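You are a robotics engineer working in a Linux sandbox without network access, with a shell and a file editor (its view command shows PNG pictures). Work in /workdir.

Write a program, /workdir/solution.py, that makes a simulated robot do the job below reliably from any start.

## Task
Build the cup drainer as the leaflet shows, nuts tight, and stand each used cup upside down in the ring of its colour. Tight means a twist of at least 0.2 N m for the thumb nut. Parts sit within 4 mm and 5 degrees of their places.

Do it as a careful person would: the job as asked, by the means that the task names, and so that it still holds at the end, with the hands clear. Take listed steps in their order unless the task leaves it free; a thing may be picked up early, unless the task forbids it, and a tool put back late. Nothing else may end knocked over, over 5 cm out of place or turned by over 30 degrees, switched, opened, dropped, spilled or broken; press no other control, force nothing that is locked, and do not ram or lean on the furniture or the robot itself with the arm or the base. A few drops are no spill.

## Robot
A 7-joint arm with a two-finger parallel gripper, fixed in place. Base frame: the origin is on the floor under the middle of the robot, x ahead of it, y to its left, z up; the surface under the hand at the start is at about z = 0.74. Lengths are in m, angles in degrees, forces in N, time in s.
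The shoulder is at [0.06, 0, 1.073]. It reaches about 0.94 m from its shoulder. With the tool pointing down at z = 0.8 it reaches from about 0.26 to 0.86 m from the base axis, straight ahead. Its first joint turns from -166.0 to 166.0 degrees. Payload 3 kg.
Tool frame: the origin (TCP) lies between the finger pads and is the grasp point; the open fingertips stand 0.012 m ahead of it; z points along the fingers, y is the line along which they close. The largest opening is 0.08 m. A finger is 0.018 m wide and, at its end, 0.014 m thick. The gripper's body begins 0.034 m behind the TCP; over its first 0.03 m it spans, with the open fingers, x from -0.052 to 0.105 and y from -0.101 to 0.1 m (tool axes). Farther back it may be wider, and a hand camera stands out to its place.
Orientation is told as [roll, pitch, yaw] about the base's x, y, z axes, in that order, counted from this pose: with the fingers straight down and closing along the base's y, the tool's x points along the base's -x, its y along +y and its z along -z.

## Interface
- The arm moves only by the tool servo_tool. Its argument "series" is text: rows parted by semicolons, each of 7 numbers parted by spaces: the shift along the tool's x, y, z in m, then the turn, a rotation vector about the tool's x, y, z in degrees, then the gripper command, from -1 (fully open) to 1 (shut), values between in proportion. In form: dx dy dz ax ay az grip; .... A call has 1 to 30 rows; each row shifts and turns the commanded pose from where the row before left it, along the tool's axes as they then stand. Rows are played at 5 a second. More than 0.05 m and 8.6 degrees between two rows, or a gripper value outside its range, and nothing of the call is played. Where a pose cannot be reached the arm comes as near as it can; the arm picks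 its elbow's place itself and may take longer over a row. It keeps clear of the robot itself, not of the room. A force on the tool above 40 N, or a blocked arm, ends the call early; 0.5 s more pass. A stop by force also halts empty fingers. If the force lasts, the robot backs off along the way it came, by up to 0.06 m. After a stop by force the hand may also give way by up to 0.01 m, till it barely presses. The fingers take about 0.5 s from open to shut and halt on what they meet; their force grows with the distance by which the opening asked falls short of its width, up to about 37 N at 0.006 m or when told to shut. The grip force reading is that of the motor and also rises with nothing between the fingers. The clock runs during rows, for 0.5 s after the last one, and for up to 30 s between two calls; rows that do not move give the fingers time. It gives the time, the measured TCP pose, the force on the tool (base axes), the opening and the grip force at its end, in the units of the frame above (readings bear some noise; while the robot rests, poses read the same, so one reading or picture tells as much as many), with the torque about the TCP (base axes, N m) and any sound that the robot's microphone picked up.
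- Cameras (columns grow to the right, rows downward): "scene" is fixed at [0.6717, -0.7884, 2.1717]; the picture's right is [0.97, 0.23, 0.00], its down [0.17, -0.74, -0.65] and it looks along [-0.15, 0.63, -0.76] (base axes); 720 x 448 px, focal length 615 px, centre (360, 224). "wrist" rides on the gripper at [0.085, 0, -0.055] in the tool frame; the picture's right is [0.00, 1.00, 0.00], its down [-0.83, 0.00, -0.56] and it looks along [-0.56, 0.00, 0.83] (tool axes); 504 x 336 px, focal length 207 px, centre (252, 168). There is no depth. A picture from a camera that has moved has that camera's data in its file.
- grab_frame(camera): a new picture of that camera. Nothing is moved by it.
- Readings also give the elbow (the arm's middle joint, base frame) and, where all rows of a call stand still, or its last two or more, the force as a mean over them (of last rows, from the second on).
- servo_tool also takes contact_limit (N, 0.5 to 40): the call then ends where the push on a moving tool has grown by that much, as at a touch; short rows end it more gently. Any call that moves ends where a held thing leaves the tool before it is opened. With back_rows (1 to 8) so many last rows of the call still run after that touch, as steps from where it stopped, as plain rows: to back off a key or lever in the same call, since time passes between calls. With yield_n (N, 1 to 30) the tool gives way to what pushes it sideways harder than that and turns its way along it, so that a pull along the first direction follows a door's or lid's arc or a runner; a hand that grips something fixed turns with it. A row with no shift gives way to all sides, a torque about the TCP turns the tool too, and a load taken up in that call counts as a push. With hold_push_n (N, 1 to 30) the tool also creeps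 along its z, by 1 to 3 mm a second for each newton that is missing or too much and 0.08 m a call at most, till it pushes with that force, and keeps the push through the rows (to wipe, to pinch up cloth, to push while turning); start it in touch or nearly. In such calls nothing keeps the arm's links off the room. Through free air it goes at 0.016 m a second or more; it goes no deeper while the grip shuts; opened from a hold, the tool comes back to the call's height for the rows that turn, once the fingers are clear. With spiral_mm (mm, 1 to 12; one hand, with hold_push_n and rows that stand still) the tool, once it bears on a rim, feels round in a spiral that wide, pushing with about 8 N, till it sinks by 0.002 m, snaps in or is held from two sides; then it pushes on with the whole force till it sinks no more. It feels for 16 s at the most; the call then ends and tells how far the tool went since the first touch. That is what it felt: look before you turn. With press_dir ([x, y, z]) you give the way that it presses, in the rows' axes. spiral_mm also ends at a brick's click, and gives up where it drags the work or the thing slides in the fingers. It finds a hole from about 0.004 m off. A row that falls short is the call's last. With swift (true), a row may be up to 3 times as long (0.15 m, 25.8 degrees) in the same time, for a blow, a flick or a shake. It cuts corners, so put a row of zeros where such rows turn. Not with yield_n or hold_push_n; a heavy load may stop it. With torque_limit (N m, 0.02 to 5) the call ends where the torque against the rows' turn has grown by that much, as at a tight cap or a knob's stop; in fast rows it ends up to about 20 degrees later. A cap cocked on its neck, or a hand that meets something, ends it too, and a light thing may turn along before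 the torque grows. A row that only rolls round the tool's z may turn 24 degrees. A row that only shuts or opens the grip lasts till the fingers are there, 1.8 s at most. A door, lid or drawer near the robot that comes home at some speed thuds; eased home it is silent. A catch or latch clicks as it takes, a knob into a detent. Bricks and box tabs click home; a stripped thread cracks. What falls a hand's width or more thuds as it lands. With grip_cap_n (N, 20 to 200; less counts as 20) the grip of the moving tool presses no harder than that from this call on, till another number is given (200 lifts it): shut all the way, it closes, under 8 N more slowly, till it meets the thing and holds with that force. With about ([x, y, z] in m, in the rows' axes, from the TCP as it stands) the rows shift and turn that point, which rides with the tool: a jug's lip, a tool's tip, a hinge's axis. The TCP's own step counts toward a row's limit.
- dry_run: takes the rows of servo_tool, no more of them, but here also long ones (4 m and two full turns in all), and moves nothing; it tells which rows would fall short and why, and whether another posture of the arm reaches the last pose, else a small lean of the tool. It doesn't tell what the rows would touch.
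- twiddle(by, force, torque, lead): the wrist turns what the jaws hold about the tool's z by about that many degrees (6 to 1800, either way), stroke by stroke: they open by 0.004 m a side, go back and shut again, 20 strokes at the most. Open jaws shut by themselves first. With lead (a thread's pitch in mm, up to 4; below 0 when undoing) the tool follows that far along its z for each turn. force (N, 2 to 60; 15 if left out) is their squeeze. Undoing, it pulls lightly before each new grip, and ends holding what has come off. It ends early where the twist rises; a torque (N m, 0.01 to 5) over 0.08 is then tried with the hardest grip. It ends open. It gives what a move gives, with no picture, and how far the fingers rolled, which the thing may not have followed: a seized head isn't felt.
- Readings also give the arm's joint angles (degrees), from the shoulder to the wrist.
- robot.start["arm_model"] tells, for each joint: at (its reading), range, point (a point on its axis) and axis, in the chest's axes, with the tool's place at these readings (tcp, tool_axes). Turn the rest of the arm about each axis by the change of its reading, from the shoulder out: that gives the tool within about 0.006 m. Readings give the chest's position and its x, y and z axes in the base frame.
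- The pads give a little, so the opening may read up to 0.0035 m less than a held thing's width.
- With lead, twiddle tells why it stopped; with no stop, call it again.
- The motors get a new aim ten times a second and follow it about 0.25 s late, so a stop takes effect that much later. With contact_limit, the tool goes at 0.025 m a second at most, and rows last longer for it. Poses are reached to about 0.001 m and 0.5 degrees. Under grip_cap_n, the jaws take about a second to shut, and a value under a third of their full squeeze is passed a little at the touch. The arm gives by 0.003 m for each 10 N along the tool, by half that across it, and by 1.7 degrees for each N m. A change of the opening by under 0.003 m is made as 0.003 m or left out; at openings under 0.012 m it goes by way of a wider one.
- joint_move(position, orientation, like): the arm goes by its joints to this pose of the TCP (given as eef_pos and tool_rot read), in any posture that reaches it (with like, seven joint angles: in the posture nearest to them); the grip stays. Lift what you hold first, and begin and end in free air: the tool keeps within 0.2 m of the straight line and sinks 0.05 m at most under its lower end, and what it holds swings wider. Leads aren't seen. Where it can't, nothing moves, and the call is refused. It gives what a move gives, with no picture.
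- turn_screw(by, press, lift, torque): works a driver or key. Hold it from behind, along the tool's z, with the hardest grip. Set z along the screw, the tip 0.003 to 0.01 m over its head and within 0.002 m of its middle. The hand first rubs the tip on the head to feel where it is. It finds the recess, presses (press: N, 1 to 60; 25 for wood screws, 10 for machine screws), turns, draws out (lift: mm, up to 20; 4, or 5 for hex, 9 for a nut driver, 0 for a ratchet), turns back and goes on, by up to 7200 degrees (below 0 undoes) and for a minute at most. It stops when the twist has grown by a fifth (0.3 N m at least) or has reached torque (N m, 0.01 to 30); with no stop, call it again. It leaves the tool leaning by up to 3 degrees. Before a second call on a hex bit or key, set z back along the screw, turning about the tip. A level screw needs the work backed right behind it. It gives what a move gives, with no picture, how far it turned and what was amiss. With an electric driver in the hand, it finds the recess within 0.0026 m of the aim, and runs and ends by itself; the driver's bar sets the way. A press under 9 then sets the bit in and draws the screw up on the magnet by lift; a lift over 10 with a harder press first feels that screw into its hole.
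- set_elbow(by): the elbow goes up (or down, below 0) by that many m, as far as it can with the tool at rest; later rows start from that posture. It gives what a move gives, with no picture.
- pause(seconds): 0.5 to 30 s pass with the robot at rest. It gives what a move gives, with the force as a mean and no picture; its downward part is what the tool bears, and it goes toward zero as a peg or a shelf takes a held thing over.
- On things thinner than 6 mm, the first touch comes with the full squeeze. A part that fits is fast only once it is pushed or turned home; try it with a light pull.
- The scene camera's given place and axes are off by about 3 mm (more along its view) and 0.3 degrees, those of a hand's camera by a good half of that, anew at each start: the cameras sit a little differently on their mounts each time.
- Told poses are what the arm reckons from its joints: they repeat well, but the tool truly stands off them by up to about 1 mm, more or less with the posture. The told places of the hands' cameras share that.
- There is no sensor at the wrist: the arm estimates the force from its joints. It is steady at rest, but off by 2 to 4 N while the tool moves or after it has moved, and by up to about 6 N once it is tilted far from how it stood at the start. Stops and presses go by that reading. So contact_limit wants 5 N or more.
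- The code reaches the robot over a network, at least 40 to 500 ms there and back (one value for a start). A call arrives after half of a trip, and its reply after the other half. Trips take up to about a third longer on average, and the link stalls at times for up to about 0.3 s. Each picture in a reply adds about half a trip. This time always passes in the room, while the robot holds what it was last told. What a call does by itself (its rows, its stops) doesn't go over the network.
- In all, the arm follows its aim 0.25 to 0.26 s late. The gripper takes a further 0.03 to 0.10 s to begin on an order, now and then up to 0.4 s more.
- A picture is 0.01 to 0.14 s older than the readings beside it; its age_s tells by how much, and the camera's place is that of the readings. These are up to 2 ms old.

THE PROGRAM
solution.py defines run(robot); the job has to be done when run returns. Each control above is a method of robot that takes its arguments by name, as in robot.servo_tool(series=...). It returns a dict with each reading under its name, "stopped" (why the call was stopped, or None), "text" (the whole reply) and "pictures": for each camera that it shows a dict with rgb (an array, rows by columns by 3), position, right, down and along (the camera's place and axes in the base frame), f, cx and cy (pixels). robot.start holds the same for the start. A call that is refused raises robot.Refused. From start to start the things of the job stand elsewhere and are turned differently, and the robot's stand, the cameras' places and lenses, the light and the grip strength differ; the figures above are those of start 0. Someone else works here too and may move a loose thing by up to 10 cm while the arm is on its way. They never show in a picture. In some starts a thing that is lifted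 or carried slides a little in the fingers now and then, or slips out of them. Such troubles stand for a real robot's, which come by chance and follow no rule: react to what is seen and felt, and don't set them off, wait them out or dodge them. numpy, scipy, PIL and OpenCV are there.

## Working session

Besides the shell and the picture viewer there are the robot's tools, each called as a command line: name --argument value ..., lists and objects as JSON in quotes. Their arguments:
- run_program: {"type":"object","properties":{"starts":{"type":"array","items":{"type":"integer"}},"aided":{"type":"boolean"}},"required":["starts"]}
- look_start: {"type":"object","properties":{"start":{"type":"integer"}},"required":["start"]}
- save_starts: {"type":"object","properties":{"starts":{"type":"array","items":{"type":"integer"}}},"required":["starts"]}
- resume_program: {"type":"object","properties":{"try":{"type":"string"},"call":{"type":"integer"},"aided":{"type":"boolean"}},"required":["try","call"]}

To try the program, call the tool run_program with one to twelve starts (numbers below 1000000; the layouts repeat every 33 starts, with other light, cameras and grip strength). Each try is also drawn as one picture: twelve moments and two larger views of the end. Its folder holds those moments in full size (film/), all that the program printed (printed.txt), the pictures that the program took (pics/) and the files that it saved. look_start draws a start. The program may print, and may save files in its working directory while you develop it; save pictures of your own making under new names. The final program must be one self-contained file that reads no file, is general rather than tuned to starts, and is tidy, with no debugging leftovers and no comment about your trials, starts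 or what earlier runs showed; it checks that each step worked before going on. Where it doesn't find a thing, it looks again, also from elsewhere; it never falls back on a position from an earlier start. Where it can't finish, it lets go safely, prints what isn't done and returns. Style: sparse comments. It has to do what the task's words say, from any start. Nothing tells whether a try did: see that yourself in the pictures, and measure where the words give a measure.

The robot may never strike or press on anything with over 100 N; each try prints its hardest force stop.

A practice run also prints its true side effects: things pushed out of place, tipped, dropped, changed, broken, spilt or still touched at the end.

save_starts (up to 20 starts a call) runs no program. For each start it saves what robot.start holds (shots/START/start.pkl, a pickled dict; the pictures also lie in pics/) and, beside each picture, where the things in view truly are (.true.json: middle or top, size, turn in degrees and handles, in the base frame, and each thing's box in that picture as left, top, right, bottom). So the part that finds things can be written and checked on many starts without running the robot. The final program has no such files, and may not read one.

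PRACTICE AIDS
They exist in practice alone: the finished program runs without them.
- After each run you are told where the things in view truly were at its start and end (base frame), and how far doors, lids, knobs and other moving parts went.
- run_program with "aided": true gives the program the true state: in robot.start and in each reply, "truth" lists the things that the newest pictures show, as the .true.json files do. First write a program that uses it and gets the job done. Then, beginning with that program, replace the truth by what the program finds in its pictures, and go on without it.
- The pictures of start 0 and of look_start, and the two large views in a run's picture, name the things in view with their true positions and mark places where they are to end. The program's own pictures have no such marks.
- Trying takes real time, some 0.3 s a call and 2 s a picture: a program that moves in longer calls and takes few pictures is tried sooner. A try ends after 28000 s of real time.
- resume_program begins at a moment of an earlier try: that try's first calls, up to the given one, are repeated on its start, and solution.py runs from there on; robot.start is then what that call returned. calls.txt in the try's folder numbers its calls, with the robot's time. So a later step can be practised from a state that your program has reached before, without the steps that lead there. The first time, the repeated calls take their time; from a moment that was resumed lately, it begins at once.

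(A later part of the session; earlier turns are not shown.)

```bash
cd /workdir && cat src/c_view.py src/d_find.py
```

```text
# ---------------------------------------------------------------- pictures

def ramp(x, zero, one):
    return np.clip((x - zero) / (one - zero), 0, 1)


def colour_maps(rgb):
    """How well each pixel fits each material, with the table's green as the reference."""
    light = np.log(cv2.GaussianBlur(rgb, (0, 0), 0.6) + 4)
    chroma = light[..., [0, 2]] - light[..., [1]]
    green, level = np.array([-0.19, -0.2]), np.log(140)
    for reach in (0.16, 0.12, 0.08):
        near = norm(chroma[::3, ::3] - green) < reach
        if near.mean() > 0.02:
            green, level = np.median(chroma[::3, ::3][near], 0), np.median(light[::3, ::3, 1][near])
    red, blue = np.moveaxis(chroma - green - [0.17, 0.16], -1, 0)
    bright, tint = light.max(2) - level, np.hypot(red, blue)
    maps = {
        "table": ramp(np.hypot(red + 0.17, blue + 0.16), 0.13, 0.07) * ramp(bright, -1.0, -0.7),
        "black": ramp(bright, -0.35, -0.65) * ramp(tint, 0.36, 0.2)
        * np.maximum(ramp(red + blue, -0.3, -0.16), ramp(bright, -0.8, -1.1)),
        "grey": ramp(tint, 0.15, 0.07) * ramp(bright, -0.85, -0.55),
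        "white": ramp(tint, 0.2, 0.1) * ramp(bright, -0.25, 0.1),
        "wood": ramp(red, 0.04, 0.12) * ramp(red, 0.62, 0.45) * ramp(blue, -0.1, -0.2) * ramp(bright, -0.8, -0.5),
        "red": ramp(red, 0.4, 0.6) * ramp(blue + 0.2 * red, -0.05, 0.05),
        "orange": ramp(red, 0.3, 0.55) * ramp(blue + 0.2 * red, 0, -0.12),
        "teal": ramp(red - blue, -0.12, -0.35) * ramp(red, -0.15, -0.3),
        "green": ramp(blue - red, -0.08, -0.22) * ramp(blue, -0.22, -0.36) * ramp(red, 0.05, -0.08),
    }
    return {name: m.astype(np.float32) for name, m in maps.items()}


class View:
    """A picture with its camera; mount is the correction of the camera's told pose."""

    def __init__(self, picture, mount):
        rgb = np.asarray(picture["rgb"], np.float32)
        self.rgb = cv2.GaussianBlur(rgb, (0, 0), 0.7)
        self.f, self.middle = picture["f"], np.array([picture["cx"], picture["cy"]]) - 0.5
        self.told_at = np.array(picture["position"])
        left, _, right = np.linalg.svd(np.array([picture[k] for k in ("right", "down", "along")]).T)
        self.told_axes = left @ right
        self.mount = mount
        self.open = np.zeros(self.rgb.shape[:2], np.float32)
        self.open[2:-2, 2:-2] = 1
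        self.maps = colour_maps(rgb)

    @property
    def at(self):
        return self.told_at + self.told_axes @ self.mount[:3]

    @property
    def axes(self):
        return self.told_axes @ Rotation.from_rotvec(self.mount[3:]).as_matrix()

    def pixels(self, points):
        local = (points - self.at) @ self.axes
        return np.where(local[..., 2:] > 0.01, self.middle + self.f * local[..., :2] / np.maximum(local[..., 2:], 0.01), -1e4)

    @staticmethod
    def sample(image, pixels):
        return map_coordinates(image, [pixels[..., 1], pixels[..., 0]], order=1)

    def colour(self, name, points):
        return self.sample(self.maps[name], self.pixels(points))


class HandView(View):
    """The hand camera's picture, placed by the tool's pose and with the fingers left out."""

    def __init__(self, picture, mount, p, R, width):
        super().__init__(picture, mount)
        self.told_at = p + R @ CAMERA_AT
        for side in (-1, 1):
            for spans in (([-0.011, 0.011], [-0.001, 0.016], [0.012, -0.008]), ([-0.013, 0.013], [0.004, 0.03], [-0.006, -0.05])):
                x, y, z = grid(*spans)
                corners = self.pixels(p + np.stack([x, side * (y + width / 2), z], 1) @ R.T)
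                cv2.fillConvexPoly(self.open, cv2.convexHull(np.rint(corners).astype(np.int32)), 0)
        self.maps = {name: m * self.open for name, m in self.maps.items()}


# ---------------------------------------------------------------- finding flat things by their colour patterns

def border(half_x, half_y, z):
    return np.vstack([patch(np.linspace(-half_x, half_x, 11), [-half_y, half_y], z),
                      patch([-half_x, half_x], np.linspace(-half_y, half_y, 7)[1:-1], z)])


def on_leaflet(xs, heights):
    x, s = grid(xs, heights)
    return x[:, None] * X + s[:, None] * LEAFLET_SLOPE


# Rows of colour, weight and the local points at which the colour is looked for.
PATTERNS = {
    BASE: [("wood", 0.5, border(0.158, 0.043, 0)), ("wood", -0.7, border(0.175, 0.06, -0.01)),
           ("wood", 0.5, patch([-0.12, -0.08, -0.045, 0.045, 0.08, 0.12], [-0.012, 0.012], 0)),
           ("white", 0.5, circle(0.006 * UP, 0.028, 12)), ("wood", -0.3, circle(0.006 * UP, 0.028, 12))],
    HOPPER: [*((colour, 0.4, circle([x, 0, 0.007], 0.039, 16)) for colour, x in RING_X.items()),
             ("grey", 0.3, patch([-0.154, -0.13, 0.13, 0.154], [-0.018, 0.018], 0)),
             ("grey", 0.3, np.vstack([circle([x, 0, 0], 0.024, 6) for x in RING_X.values()]))],
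    PEG_BOARD: [("wood", 1.0, border(0.09, 0.02, 0.01)), ("wood", -1.0, border(0.102, 0.032, 0.005))],
    LEAFLET: [("white", 0.5, on_leaflet(np.linspace(-0.2, 0.2, 15), [0.007])),
              ("white", -0.5, patch(np.linspace(-0.2, 0.2, 15), [-0.007], 0)),
              ("white", 0.5, on_leaflet([-0.204, 0.204], np.linspace(0.01, 0.1, 4))),
              ("white", -0.5, on_leaflet([-0.218, 0.218], np.linspace(0.01, 0.1, 4))),
              ("table", -1.0, on_leaflet(np.linspace(-0.2, 0.2, 5), [0.03, 0.1, 0.2]))],
}


def flat(kind, poses):
    """Level things from rows of x, y, z and yaw."""
    return Thing(kind, poses[..., :3], turn(UP, poses[..., 3]))


def pattern_match(things, view):
    """The pattern's points, each one's share, and what each adds to the fit."""
    rows = PATTERNS[things.kind]
    total = sum(max(weight, 0) for _, weight, _ in rows)
    points = [local @ np.swapaxes(things.axes, -1, -2) + things.centre[..., None, :] for _, _, local in rows]
    weights = np.concatenate([np.full(len(local), weight / len(local) / total) for _, weight, local in rows])
    colours = np.concatenate([view.colour(row[0], at) for row, at in zip(rows, points)], -1)
    return np.concatenate(points, -2), np.maximum(weights, 0), weights * colours


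def best_flat(kind, views, points, yaws):
    """The pose about the given points that fits the kind's pattern best."""
    if not len(points):
        return None
    index, yaw = grid(np.arange(len(points)), yaws)
    poses = np.column_stack([points[index], yaw])
    offsets = [0, -1, 1, -2, 2]
    steps = np.stack(grid(offsets, offsets, [0], offsets), 1) * [0.006, 0.006, 0, 2.5]
    for scale in (1, 0.6, 0.35, 0.2, 0):
        scores = sum(pattern_match(flat(kind, poses), view)[2].sum(-1) for view in views)
        best = poses[np.argmax(scores)]
        poses = best + scale * steps
    return flat(kind, best)


def showing(colour, views, z, share):
    """Points at a height, within the arm's range, whose surroundings show the colour."""
    cells = np.arange(-1.15, 1.15, 0.012)
    points = patch(cells, cells, z)
    seen = [cv2.blur(view.colour(colour, points).reshape(len(cells), -1), (5, 5)).ravel() for view in views]
    return points[(np.sort(seen, 0)[-2:].mean(0) > share) & (np.abs(norm(points[:, :2]) - 0.66) < 0.48)]


# ---------------------------------------------------------------- finding round things by their outlines

def outline(things, eye, n):
    """Points and tangents on the foot's arc, the top's arc and the two sides, and each point's share."""
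    kind, axis, centre = things.kind, things.axis[..., None, :], things.centre[..., None, :]
    along = dot(eye - centre, axis)
    aside = eye - centre - along[..., None] * axis
    front = unit(aside)
    across = np.cross(axis, front)
    taper = (kind.top - kind.foot) / kind.height
    graze = np.arccos(np.clip((kind.radius(0) + taper * along) / (norm(aside) + 1e-9), -1, 1))
    t = (np.arange(n) + 0.5) / n * 2 - 1
    points, tangents, shares = [], [], []
    for end, radius in ((-1, kind.foot), (1, kind.top + kind.lip)):
        facing = end * along > kind.height / 2
        span = np.where(facing, np.pi - graze, graze)
        a = (np.pi * facing + span * t)[..., None]
        points.append(centre + end * kind.height / 2 * axis + radius * (np.cos(a) * front + np.sin(a) * across))
        tangents.append(np.cos(a) * across - np.sin(a) * front)
        shares.append(2 * span * radius + 0 * t)
    for side in (-1, 1):
        radial = np.cos(graze)[..., None] * front + side * np.sin(graze)[..., None] * across
        z = 0.45 * kind.height * t[:, None]
        points.append(centre + z * axis + kind.radius(z) * radial)
        tangents.append(unit(axis + taper * radial) + 0 * z)
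        shares.append(kind.height * np.sin(graze) * norm(aside) / norm(eye - centre) + 0 * t)
    points, tangents, shares = np.concatenate(points, -2), np.concatenate(tangents, -2), np.concatenate(shares, -1)
    outward = dot(np.cross(tangents, points - eye), points - centre)
    return points, tangents * np.sign(outward)[..., None], shares / shares.sum(-1, keepdims=True)


def outline_match(things, view, slack=0.0):
    """The outline's points, each one's share, and what each adds by the colour just inside and not outside."""
    kind = things.kind
    points, tangents, shares = outline(things, view.at, 6)
    rays = points - view.at
    step = np.maximum(1.8 * norm(rays) / view.f, slack)[..., None]
    outward = unit(np.cross(tangents, rays))
    inside = view.colour(kind.colour, points - (step + 3 * kind.lip) * outward)
    return points, shares, shares * (inside - view.colour(kind.colour, points + step * outward))


def evidence(thing, views, solids, slack=0.0):
    """How well the views bear the pose out, from 0 to 1, and how many views' worth of the thing they show."""
    fit = shown = 0.0
    for view in views:
        points, shares, fits = pattern_match(thing, view) if thing.kind in PATTERNS else outline_match(thing, view, slack)
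        visible = view.sample(view.open, view.pixels(points)) * ~hidden(points, view.at, solids)
        fit, shown = fit + max(0, dot(fits, visible)), shown + dot(shares, visible)
    return fit / (shown + 0.05), shown


def trial_axes(kind):
    rises = [kind.lying_rise] + ([0.7] if kind is SPACER else [])
    turns = np.arange(0, 360, 20.0)
    axes = [UP[None], -UP[None]] + [np.sqrt(1 - rise ** 2) * heading(turns) + rise * UP for rise in rises]
    axes = np.vstack(axes)
    if kind.foot == kind.top:
        axes = axes[axes @ [0.01, 0.001, 1] > 0]
    return axes_about(axes)


def round_candidates(kind, views, points, count=4):
    """Well separated poses about the given centres whose outlines fit the colour best."""
    cover = sum(view.colour(kind.colour, points + offset) for view in views
                for offset in 0.5 * kind.foot * np.array([X, -X, Y, -Y])) / 4
    order = np.argsort(-cover)[:800]
    points = points[order[cover[order] > 0.5 * min(2, len(views))]]
    axes = trial_axes(kind)
    which, turned = grid(np.arange(len(points)), np.arange(len(axes)))
    things = Thing(kind, points[which], axes[turned])
    things = things[things.centre[:, 2] - kind.depth(things.axis[:, 2]) > TABLE - 0.006]
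    if not len(things.centre):
        return []
    scores = sum(np.maximum(0, outline_match(things, view, 0.3 * kind.foot)[2].sum(-1)) for view in views)
    scores *= np.where(things.tilt < 1, 1.2, 1.0)
    found = []
    while len(found) < count and scores.max() > 0.3:
        found.append(things[np.argmax(scores)])
        scores[(norm(things.centre - found[-1].centre) < 0.025) & (angle(things.axis, found[-1].axis) < 40)] = 0
    return found


# ---------------------------------------------------------------- fitting poses to edges

def wall_edge(x, radius, height, side, eye, n=30):
    """The outline of a ring's outer (side 1) or inner (-1) wall: its foot where it faces the eye, else its top."""
    points = circle(x * X, radius, n)
    outward = side * unit(points - x * X)
    return points + height * UP * (dot(outward, eye - points) < 0)[:, None], np.cross(outward, UP)


def straight_edge(a, b, n):
    a, b = np.array(a), np.array(b)
    return a + np.linspace(0.06, 0.94, n)[:, None] * (b - a), np.tile(unit(b - a), (n, 1))


def edges(thing, eye):
    """Rows of the colour inside an edge (if it is known), its points and its tangents."""
    kind = thing.kind
    if kind is BASE:
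        corners = patch([-0.165, 0.165], [-0.05, 0.05], 0)[[0, 1, 3, 2, 0]]
        local = [(None, *straight_edge(a, b, n)) for a, b, n in zip(corners, corners[1:], (10, 26, 10, 26))]
        local += [("white", *wall_edge(0, radius, 0.006, side, thing.local(eye))) for radius, side in ((0.0305, 1), (0.02525, -1))]
        for x in (-ROD_X, ROD_X):
            rod = Thing(Kind("rod", "", 0.05, 0.004, 0.004), np.array([x, 0, ROD_TOP - BASE_TOP - 0.026]), np.eye(3))
            local.append((None, *(a[16:] for a in outline(rod, thing.local(eye), 8)[:2])))
    elif kind is HOPPER:
        local = [(colour, *wall_edge(x, radius, 0.008, side, thing.local(eye)))
                 for colour, x in RING_X.items() for radius, side in ((0.04085, 1), (0.0373, -1))]
        for s in (-1, 1):
            local += [(None, *wall_edge(s * ROD_X, 0.00485, 0, -1, eye, 12)),
                      (None, *straight_edge([-0.124, s * 0.042, 0], [0.124, s * 0.042, 0], 16)),
                      (None, *straight_edge([s * 0.16, -0.025, 0], [s * 0.16, 0.025, 0], 10)),
                      *((None, *straight_edge([s * 0.126, y, 0], [s * 0.16, y, 0], 6)) for y in (-0.025, 0.025))]
    else:
        points, tangents, shares = outline(thing, eye, 16)
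        colours = [kind.colour, "white" if kind.lip else kind.colour, kind.colour, kind.colour]
        return [(colour, points[i:i + 16], tangents[i:i + 16])
                for colour, i in zip(colours, range(0, 64, 16)) if shares[i] > 0.004]
    return [(colour, thing.point(points), tangents @ thing.axes.T) for colour, points, tangents in local]


def trace_edge(view, colour, points, tangents, reach):
    """The pixels of the strongest edges across the expected ones, with their normals and weights."""
    pixels = view.pixels(points)
    normals = unit(view.pixels(points + 1e-4 * tangents) - pixels)[:, ::-1] * [1, -1]
    offsets = np.arange(-reach - 0.5, reach + 0.6, 0.25)
    probes = pixels[:, None] + offsets[:, None] * normals[:, None]
    profile = cv2.remap(view.rgb, probes.astype(np.float32), None, cv2.INTER_CUBIC)
    strength = norm(profile[:, 4:] - profile[:, :-4])
    probes, offsets = probes[:, 2:-2], offsets[2:-2]
    merit = 1 - 0.3 * (offsets / reach) ** 2 + 0 * strength
    if colour:
        inner, outer = (view.sample(view.maps[colour], probes + d * normals[:, None]) for d in (-1.7, 1.7))
        merit = merit * (0.15 + np.clip(inner - outer, 0, 0.6))
    rows, best = np.arange(len(points)), np.argmax(strength * merit, 1)
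    near = np.abs(np.arange(len(offsets)) - best[:, None]) <= 3
    peak = near * np.maximum(strength - 0.75 * strength[rows, best, None], 0) + 1e-9 * near
    found = pixels + (peak @ offsets / peak.sum(1))[:, None] * normals
    weights = ramp(strength[rows, best], 4, 12) * ramp(merit[rows, best], 0.1, 0.4)
    return found, normals, weights * (view.sample(view.open, found) > 0.99) * (np.abs(offsets[best]) < reach)


def refine(thing, views, solids, shift, twist, frame=np.eye(3), reaches=(5, 2.5, 1.5, 1.5), mounts=()):
    """Fits a pose to the edges. shift and twist are its freedom along and about the frame's axes;
    the given camera mounts are corrected too."""
    freedom = np.concatenate([np.broadcast_to(shift, 3), np.radians(np.broadcast_to(twist, 3))])
    mount_freedom = np.array([0.002] * 3 + [0.004] * 3)

    def moved(x):
        for i, mount in enumerate(mounts, 1):
            mount[:] = x[6 * i:6 * i + 6] * mount_freedom
        change = (x[:6] * freedom).reshape(2, 3) @ frame.T
        return Thing(thing.kind, thing.centre + change[0], Rotation.from_rotvec(change[1]).as_matrix() @ thing.axes)

    def misfit(x):
        now = moved(x)
        errors = np.concatenate([weights * dot(view.pixels(now.point(local)) - found, normals) / 0.5
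                                 for view, local, found, normals, weights in traces])
        return np.concatenate([0.5 * np.sign(errors) * np.sqrt(np.log1p(errors ** 2)), x])

    x = np.concatenate([np.zeros(6), *(mount / mount_freedom for mount in mounts)])
    for reach in reaches:
        now, traces = moved(x), []
        for view in views:
            parts = [(points, *trace_edge(view, colour, points, tangents, reach)) for colour, points, tangents in edges(now, view.at)]
            points, found, normals, weights = map(np.concatenate, zip(*parts))
            traces.append((view, now.local(points), found, normals, weights * ~hidden(points, view.at, solids)))
        x = least_squares(misfit, x, max_nfev=12, xtol=1e-3, ftol=1e-3).x
    return moved(x)
```

```bash
cd /workdir && cat src/e_world.py src/f_plan.py
```

```text
# ---------------------------------------------------------------- what is known of the table

PARTS = {"hopper": HOPPER, **{kind.name: kind for kind in CUPS}, "beaker": BEAKER,
         "first spacer": SPACER, "second spacer": SPACER, "first nut": NUT, "second nut": NUT}
SEEN = 0.4


def upright_if_nearly(thing):
    """A small fitted tilt is taken for noise."""
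    pole = UP * np.sign(thing.axis[2])
    if angle(thing.axis, pole) > {NUT: 12, HOPPER: 1.5}.get(thing.kind, 4):
        return thing
    return replace(thing, axes=alignment(thing.axis, pole) @ thing.axes)


def alignment(a, b):
    return turn(np.cross(a, b), angle(a, b))


class World:
    """The poses of the things, by name, and the table's extent in the axes of the drainer's base."""

    def __init__(self):
        self.things = {}
        self.table = None
        self.mailer = np.zeros((0, 3))
        self.unknown = []

    @property
    def base(self):
        return self.things["base"]

    def solids(self, *without):
        solids = [solid for name, thing in self.things.items() if name not in without for solid in thing.solids()]
        if self.table is not None:
            solids.append(Solid(self.base.point([0, self.table[1, 1] + 0.5, 0]), self.base.axes, np.array([2, 0.5, 2])))
        return solids + self.unknown

    def inside(self, points):
        """How far within the table's edges the points lie."""
        local = self.base.local(points)[..., :2]
        return np.minimum(local - self.table[0], self.table[1] - local).min(-1)

    def evidence(self, name, views, thing=None, slack=0.0):
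        return evidence(thing or self.things[name], views, self.solids(name), slack)

    def find_base(self, views, mounts=()):
        base = best_flat(BASE, views, showing("wood", views, BASE_TOP, 0.2), np.arange(0, 180, 6.0))
        if base is None or evidence(base, views, [])[0] < SEEN:
            return False
        if dot(base.axes[:, 1], base.centre) < 0:
            base.axes = base.axes * [-1, -1, 1]
        self.things["base"] = refine(base, views, [], [0.005, 0.005, 0.0003], [0.05, 0.05, 2], mounts=mounts)
        return True

    def find_surroundings(self, views):
        base, xs, ys = self.base, np.arange(-1.0, 1.0, 0.01), np.arange(-0.5, 0.8, 0.01)
        cells = patch(xs, ys, TABLE - BASE_TOP)

        def area(colour):
            seen = np.max([view.colour(colour, base.point(cells)) for view in views if isinstance(view, HandView)], 0) > 0.6
            return cells[cv2.morphologyEx(seen.reshape(len(xs), -1).astype(np.uint8), cv2.MORPH_OPEN, np.ones((4, 4))).ravel() > 0]

        self.table = np.percentile(area("table")[:, :2], [0.3, 99.7], 0)
        self.mailer = base.point(area("red"))
        points = showing("wood", views, TABLE + 0.01, 0.4)
        points = points[(gaps(balls_at(points, 0.01), base.solids()) > 0) & (self.inside(points) > 0)]
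        board = best_flat(PEG_BOARD, views, points - 0.01 * UP, np.arange(0, 180, 8.0))
        if board and evidence(board, views, [])[0] > 0.3:
            board.axes = board.axes * ([1, 1, 1] if dot(board.axes[:, 0], board.centre) > 0 else [-1, -1, 1])
            self.things["peg board"] = board
        points = base.point(patch(np.arange(-0.9, 0.9, 0.02), np.arange(0.08, 0.4, 0.012), TABLE - BASE_TOP))
        for name in ("first leaflet", "second leaflet"):
            self.things[name] = best_flat(LEAFLET, views, points, bearing(base.axes[:, 0]) + np.arange(-24, 25, 4.0))
            points = points[norm(points - self.things[name].centre) > 0.38]

    def fit(self, name, views, thing=None, twist=2.0):
        """The pose near the given or known one that fits the views best."""
        thing = refine(thing or self.things[name], views, self.solids(name), [0.005, 0.005, 0.0015], [twist, twist, 8])
        return upright_if_nearly(thing)

    def sighted(self, name, view):
        """Where base or hopper seem to be in this one view, which shares the arm's error at this posture."""
        return refine(self.things[name], [view], self.solids(name), [0.001, 0.001, 0.0004], [0.01, 0.01, 0.15], reaches=(3, 2, 1.5))

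    def fit_in_hand(self, name, view, p, R):
        """The held thing's pose; it can slide and pivot between the pads."""
        return refine(self.things[name], [view], [], [0.003, 0.001, 0.003], [1, 5, 1], frame=R)

    def find(self, name, views, near=None):
        """Searches the table, or the surroundings of a point; the pose is noted if the thing is found."""
        kind, solids = PARTS[name], self.solids(name)
        if kind is HOPPER:
            guesses = [best_flat(HOPPER, views, showing("teal", views, z + 0.007, 0.05) - 0.007 * UP, np.arange(0, 360, 8.0))
                       for z in (PLATE_ON_TABLE, PLATE_ON_TABLE + 0.02, PLATE_ON_SPACERS, PLATE_ON_SPACERS + 0.05)]
        else:
            guesses = round_candidates(kind, views, self.possible_centres(kind, views, solids, near))
        best = 0.0
        for guess in filter(None, guesses):
            thing = self.fit(name, views, guess, twist=2.0 if abs(guess.axis[2]) > 0.99 and kind is not SPACER else 8.0)
            fit, shown = evidence(thing, views, solids)
            merit = (fit - 0.3) * shown * (1.1 if thing.tilt < 1 else 1.0)
            if fit > SEEN and shown > 1.0 and merit > best:
                best, self.things[name] = merit, thing
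        return best > 0

    def possible_centres(self, kind, views, solids, near):
        """Points of the kind's colour that lie a little above the table or a solid."""
        step, least = min(0.01, 0.55 * kind.foot), min(kind.foot, kind.height / 2)
        low, high = self.table if near is None else self.base.local(near)[:2] + [[-0.14], [0.14]]
        level = self.base.point(patch(np.arange(low[0], high[0], step), np.arange(low[1], high[1], step), 0))
        level = level[(norm(level[:, :2]) < 1.1) & (self.inside(level) > -0.01)]
        points = np.vstack([level + (z - BASE_TOP) * UP for z in np.arange(TABLE + least, 0.93, step)])
        points = points[sum(view.colour(kind.colour, points) for view in views) > 0.7]
        beneath = balls_at(points - kind.height / 2 * UP, 0)
        borne = np.minimum(gaps(beneath, solids), beneath[:, 2] - TABLE) < 0.012
        return points[borne & (gaps(balls_at(points, 0.6 * least), solids) > 0)]


# ---------------------------------------------------------------- planning

BACK_OFF, HOVER = 0.055, 0.04
RESTAGING = 4.0
COLUMN = Solid(np.array([0.06, 0, 0.7]), np.eye(3), np.array([0.13, 0.13, 0.5]), 0.0)
FINGER = np.array([*((x, y, 0.009, 0.003) for x in (-0.006, 0.006) for y in (0.003, 0.011)),
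                   (-0.003, 0.007, 0.001, 0.007), (0.003, 0.007, 0.001, 0.007),
                   (0, 0.01, -0.01, 0.01), (0, 0.012, -0.022, 0.0115), (0, 0.014, -0.032, 0.012)])
PALM = np.vstack([balls_at(patch([-0.011, 0, 0.011], np.linspace(-0.091, 0.091, 11), -0.044), 0.013),
                  balls_at(patch([0], np.linspace(-0.077, 0.077, 7), -0.066), 0.03),
                  balls_at(patch([0], np.linspace(-0.07, 0.07, 5), -0.092), 0.038),
                  [(-0.041, 0, z, 0.019) for z in (-0.056, -0.08)],
                  [(0.092, 0, -0.066, 0.027), (0.07, 0, -0.085, 0.02), (0.045, 0, -0.1, 0.02)],
                  [(0, 0, z, 0.056) for z in (-0.13, -0.17, -0.21, -0.25)]])


def hand_balls(width):
    finger = FINGER + [0, width / 2, 0, 0]
    return np.vstack([finger, finger * [1, -1, 1, 1], PALM])


def posed(balls, p, R):
    points = p[..., None, :] + balls[..., :3] @ np.swapaxes(R, -1, -2)
    return np.concatenate([points, np.broadcast_to(balls[..., 3:], (*points.shape[:-1], 1))], -1)


def headroom(balls):
    return (balls[..., 2] - balls[..., 3]).min(-1) - TABLE


def tool_pose(thing, hold, near):
    """The tool pose, nearest to the given axes, at which the held thing has this pose."""
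    R = thing.axes @ hold.axes.T if thing.kind is HOPPER else alignment(near @ hold.axis, thing.axis) @ near
    return thing.centre - R @ hold.centre, R


@dataclass
class Holds:
    """Poses of a thing in the tool's axes, with the opening that lets it go and a cost for each."""
    poses: Thing
    openings: np.ndarray
    costs: np.ndarray


def opening_for(hold):
    kind = hold.kind
    if kind is HOPPER:
        return 0.034 + 0 * hold.centre[..., 0]
    return np.minimum(0.08, 2 * kind.radius(0.012 - dot(hold.centre, hold.axis)) + 0.016)


@cache
def holds_of(kind):
    """The jaws close on the web between two of the hopper's rings, or across a round thing's axis."""
    if kind is HOPPER:
        side, yaw, lean = grid([-0.041, 0.041], [-90, 90], np.arange(-24, 25, 8))
        axes = tool(0, lean).transpose(0, 2, 1) @ turn(UP, yaw)
        poses = Thing(kind, -side[:, None] * axes[..., 0] - 0.001 * axes[..., 2], axes)
        return Holds(poses, opening_for(poses), np.abs(lean) / 12)
    rows = []
    for lean in range(-180, 180, 10):
        axes, upright = tool(0, lean).T, np.cos(np.radians(lean))
        along = max(0, kind.height / 2 - 0.015) * np.sign(upright) * (abs(upright) > 0.3)
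        clear = [short for short in (0, 0.005, 0.009)
                 if gaps(PALM, Thing(kind, short * UP - along * axes[:, 2], axes).solids()).min() > 0]
        rows += [(short * UP - along * axes[:, 2], axes, (short / 0.007) ** 2) for short in clear[:3 if kind.foot < 0.02 else 1]]
    centres, axes, costs = map(np.array, zip(*rows))
    poses = Thing(kind, centres, axes)
    return Holds(poses, opening_for(poses), costs)


@dataclass
class Goal:
    """Where a thing is let go, in the axes of another; rise is the height at which it clears rod or ring."""
    pose: Thing
    on: str = "base"
    rise: float = 0.0
    drop: float = 0.0

    def over(self, bearer):
        return self.pose.carried_by(bearer.centre, bearer.axes)


@dataclass
class Access:
    """For each place and each hold, the best tool pose and posture, and their cost."""
    cost: np.ndarray
    p: np.ndarray
    R: np.ndarray
    q: np.ndarray

    def __getitem__(self, index):
        return Access(self.cost[index], self.p[index], self.R[index], self.q[index])


class Planner:
    """Chooses holds, resting places and paths that keep hand and arm clear of everything."""

    def __init__(self, chain, world):
        self.chain, self.world = chain, world

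    def arm_balls(self, q):
        _, _, points, axes = self.chain.forward(q)
        elbow, wrist = points[:, 3], points[:, 4]
        return np.concatenate([balls_at(np.stack([wrist + d * axes[:, 5] for d in (-0.06, 0, 0.06)], 1), 0.065),
                               balls_at(np.stack([wrist + s * (elbow - wrist) for s in (0.2, 0.4, 0.7, 1)], 1), 0.08)], 1)

    def room(self, q, balls, solids):
        """The least distance of the arm, and of the balls that ride on the tool, from anything."""
        riding = posed(balls, *self.chain.forward(q)[:2])
        everything = np.concatenate([riding, self.arm_balls(q)], 1)
        return np.min([gaps(everything, solids).min(1), headroom(everything), gaps(riding, [COLUMN]).min(1)], 0)

    def access(self, places, holds, solids, rise=0.0):
        """The empty hand comes and goes along its fingers; the laden one goes straight up and down."""
        shape = len(places.centre), len(holds.costs)
        spins = [0] if places.kind is HOPPER else np.arange(0, 360, 10 if shape[0] == 1 else 20)
        place, hold, spin = grid(range(shape[0]), range(shape[1]), spins)
        R = places.axes[place] @ turn(UP, spin) @ holds.poses.axes[hold].transpose(0, 2, 1)
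        p = places.centre[place] - np.einsum("nij,nj->ni", R, holds.poses.centre[hold])
        tilt, roll = angle(R[..., 2], -UP), np.abs(angle(R[..., 1], UP) - 90)
        keep = np.flatnonzero((tilt < 70) & (roll < (32 if shape[0] == 1 else 5)))
        hands, gap = np.array([hand_balls(width) for width in holds.openings]), np.ones(len(p))
        stations = [(back, 0) for back in np.linspace(0, BACK_OFF, 4)] + [(BACK_OFF, HOVER)]
        for back, up in stations + [(0, up) for up in np.arange(0.025, rise + 0.04, 0.025)]:
            balls = posed(hands[hold[keep]], p[keep] - back * R[keep, :, 2] + up * UP, R[keep])
            gap[keep] = np.minimum(gap[keep], gaps(balls, solids + [COLUMN], 0.025).min(1))
            keep = keep[(gap[keep] > 0.001) & (headroom(balls) > 0.0019)]
        cost = np.full(len(p), np.inf)
        q = np.zeros((len(p), 7))
        if len(keep):
            q[keep], reached = self.chain.solve(p[keep], R[keep])
            strain = self.chain.strain(q[keep])
            for offset in (HOVER * UP - BACK_OFF * R[keep, :, 2], (rise + 0.04) * UP):
                raised, also = self.chain.solve(p[keep] + offset, R[keep], q[keep])
                reached, strain = reached & also, np.maximum(strain, self.chain.strain(raised))
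            arm = self.arm_balls(q[keep])
            reached &= (gaps(arm, solids).min(1) > 0.012) & (headroom(arm) > 0.012)
            total = strain + (tilt[keep] / 40) ** 2 + (roll[keep] / 15) ** 2 + 5 * np.exp(-gap[keep] / 0.005)
            cost[keep] = np.where(reached, total, np.inf)
        best = cost.reshape(*shape, -1).argmin(2) + len(spins) * np.arange(shape[0] * shape[1]).reshape(shape)
        return Access(cost, p, R, q)[best]

    def resting_places(self, kind, solids):
        """Stable poses in the roomiest spots of the table, and a cost for each."""
        world = self.world
        spots = world.base.point(patch(np.arange(-0.3, 0.63, 0.02), np.arange(-0.2, 0.3, 0.02), TABLE - BASE_TOP))
        room = np.minimum(gaps(balls_at(spots + 0.02 * UP, 0), solids, 0.13), world.inside(spots) + 0.03)
        on_mailer = (norm(spots[:, None] - world.mailer) < 0.03).any(1)
        costs = 20 * (0.13 - room) + 0.5 * on_mailer + (np.abs(norm(spots[:, :2]) - 0.6) / 0.2) ** 4
        if kind is HOPPER:
            axes = turn(UP, np.arange(0, 360, 15.0))
        else:
            lying = np.sqrt(1 - kind.lying_rise ** 2) * heading(np.arange(0, 360, 20.0)) + kind.lying_rise * UP
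            axes = axes_about(np.vstack([UP, -UP] + ([] if kind is SPACER else [lying])))
        heights = PLATE_ON_TABLE - TABLE + 0 * axes[:, 2, 2] if kind is HOPPER else kind.depth(axes[:, 2, 2])
        rows = []
        for _ in range(9):
            spot = np.argmin(costs)
            for turned, height in zip(axes, heights):
                balls = Thing(kind, spots[spot] + height * UP, turned).balls()
                if gaps(balls, solids).min() > 0.015 and world.inside(balls[:, :3]).min() > 0.035:
                    rows.append((spots[spot] + height * UP, turned, costs[spot]))
            costs[norm(spots - spots[spot]) < 0.07] = 1e3
        if not rows:
            raise Trouble("there is no room on the table")
        centres, axes, costs = map(np.array, zip(*rows))
        return Thing(kind, centres, axes), costs

    def destination(self, name, goal, holds, before):
        """The best of the holds, given their costs so far, and where to go with it: to the goal,
        or to a resting place from which another hold leads on. With no goal, any resting place does."""
        solids, usual = self.world.solids(name), holds_of(PARTS[name])

        def cost_at_goal(some):
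            return self.access(goal.over(self.world.things[goal.on])[None], some, solids, goal.rise).cost[0]

        direct = before + (cost_at_goal(holds) if goal else np.inf)
        if direct.min() < 9:
            return np.argmin(direct), goal
        places, place_costs = self.resting_places(PARTS[name], solids)
        there = self.access(places, usual, solids).cost
        onward = place_costs + RESTAGING + (there + usual.costs).min(1)
        if goal:
            final, onward = cost_at_goal(usual), np.full(len(place_costs), np.inf)
            for _ in range(3):
                by_hold = np.minimum(final, (there + onward[:, None]).min(0))
                onward = place_costs + RESTAGING + (there + usual.costs + by_hold).min(1)
        staged = before + (there if holds is usual else self.access(places, holds, solids).cost) + onward[:, None]
        if min(direct.min(), staged.min()) == np.inf:
            raise Trouble(f"there is no way to put the {name} down")
        if direct.min() <= staged.min():
            return np.argmin(direct), goal
        place, hold = np.unravel_index(np.argmin(staged), staged.shape)
        return hold, Goal(places[place].seen_from(self.world.base.centre, self.world.base.axes))

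    def ways_out(self, p, R, q, balls, solids):
        """Straight lines from a pose into free air: their lengths, ends and postures."""
        up, out = grid([0.03, 0.06, 0.1, 0.15, 0.21, 0.28], [0, -0.6, 0.6])
        ends = p + np.vstack([0 * UP, up[:, None] * (UP + out[:, None] * unit(p * [1, 1, 0]))])
        postures, reached = self.chain.solve(ends, np.tile(R, (len(ends), 1, 1)), np.tile(q, (len(ends), 1)))
        room = np.array([self.room(np.linspace(q, end, 16), balls, solids) for end in postures])
        good = reached & (room[:, -1] > 0.02) & (room.min(1) > min(room[0, 0], 0.008) - 0.002)
        return [(1.5 * norm(end - p) - 0.5 * (end - p)[2], end, posture) for end, posture in zip(ends[good], postures[good])]

    def path(self, start, end, balls, solids, laden):
        """The end of a line out from the start, the postures to swing through, and the start of a line in."""
        outs, ins = self.ways_out(*start, balls, solids), self.ways_out(*end, balls, solids)
        options = [(a[0] + b[0] + bend / 60, a, b, bend) for a in outs for b in ins for bend in (0, 8, 16, 28)]
        best = np.inf, None
        for cost, (_, out, first), (_, into, last), bend in sorted(options, key=lambda option: option[0]):
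            if cost > best[0]:
                break
            n = int(np.radians(np.abs(last - first)) @ [0.7, 0.7, 0.4, 0.5, 0.25, 0.25, 0.15] / 0.025) + 6
            share = np.linspace(0, 1, n)[:, None]
            postures = first + share * (last - first) - bend * (1 - np.abs(2 * share - 1)) * np.eye(7)[1]
            if self.room(postures, balls, solids).min() > 0.018:
                if laden:
                    cost += 3 * max(0, 0.03 - self.world.inside(self.chain.forward(postures)[0]).min())
                best = min(best, (cost, (out, postures, into, bend)), key=lambda option: option[0])
        if best[1] is None:
            raise Trouble("there is no free path")
        return best[1]

    def viewpoint(self, point, yaw, distance, balls, solids):
        """A tool pose and posture from which the hand camera sees the point, if possible looking along the yaw."""
        turned, tilt, farther = grid([0, -15, 15, -30, 30, -60, 60, -90, 90, 135, -135, 180], [-20, -5, 10, 25], [0, 0.05, 0.1])
        R = tool(yaw + turned, tilt)
        eyes = point - (distance + farther)[:, None] * (R @ CAMERA_LOOK)
        p = eyes - R @ CAMERA_AT
        q, reached = self.chain.solve(p, R)
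        cost = self.chain.strain(q) + np.abs(turned) / 30 + (tilt + 20) / 20 + 20 * farther
        cost += [4 * hidden(point, eye, solids) for eye in eyes]
        cost[~reached | (self.room(q, balls, solids) < 0.025)] = np.inf
        best = np.argmin(cost)
        if cost[best] == np.inf:
            raise Trouble("there is no place to look from")
        return p[best], R[best], q[best]
```

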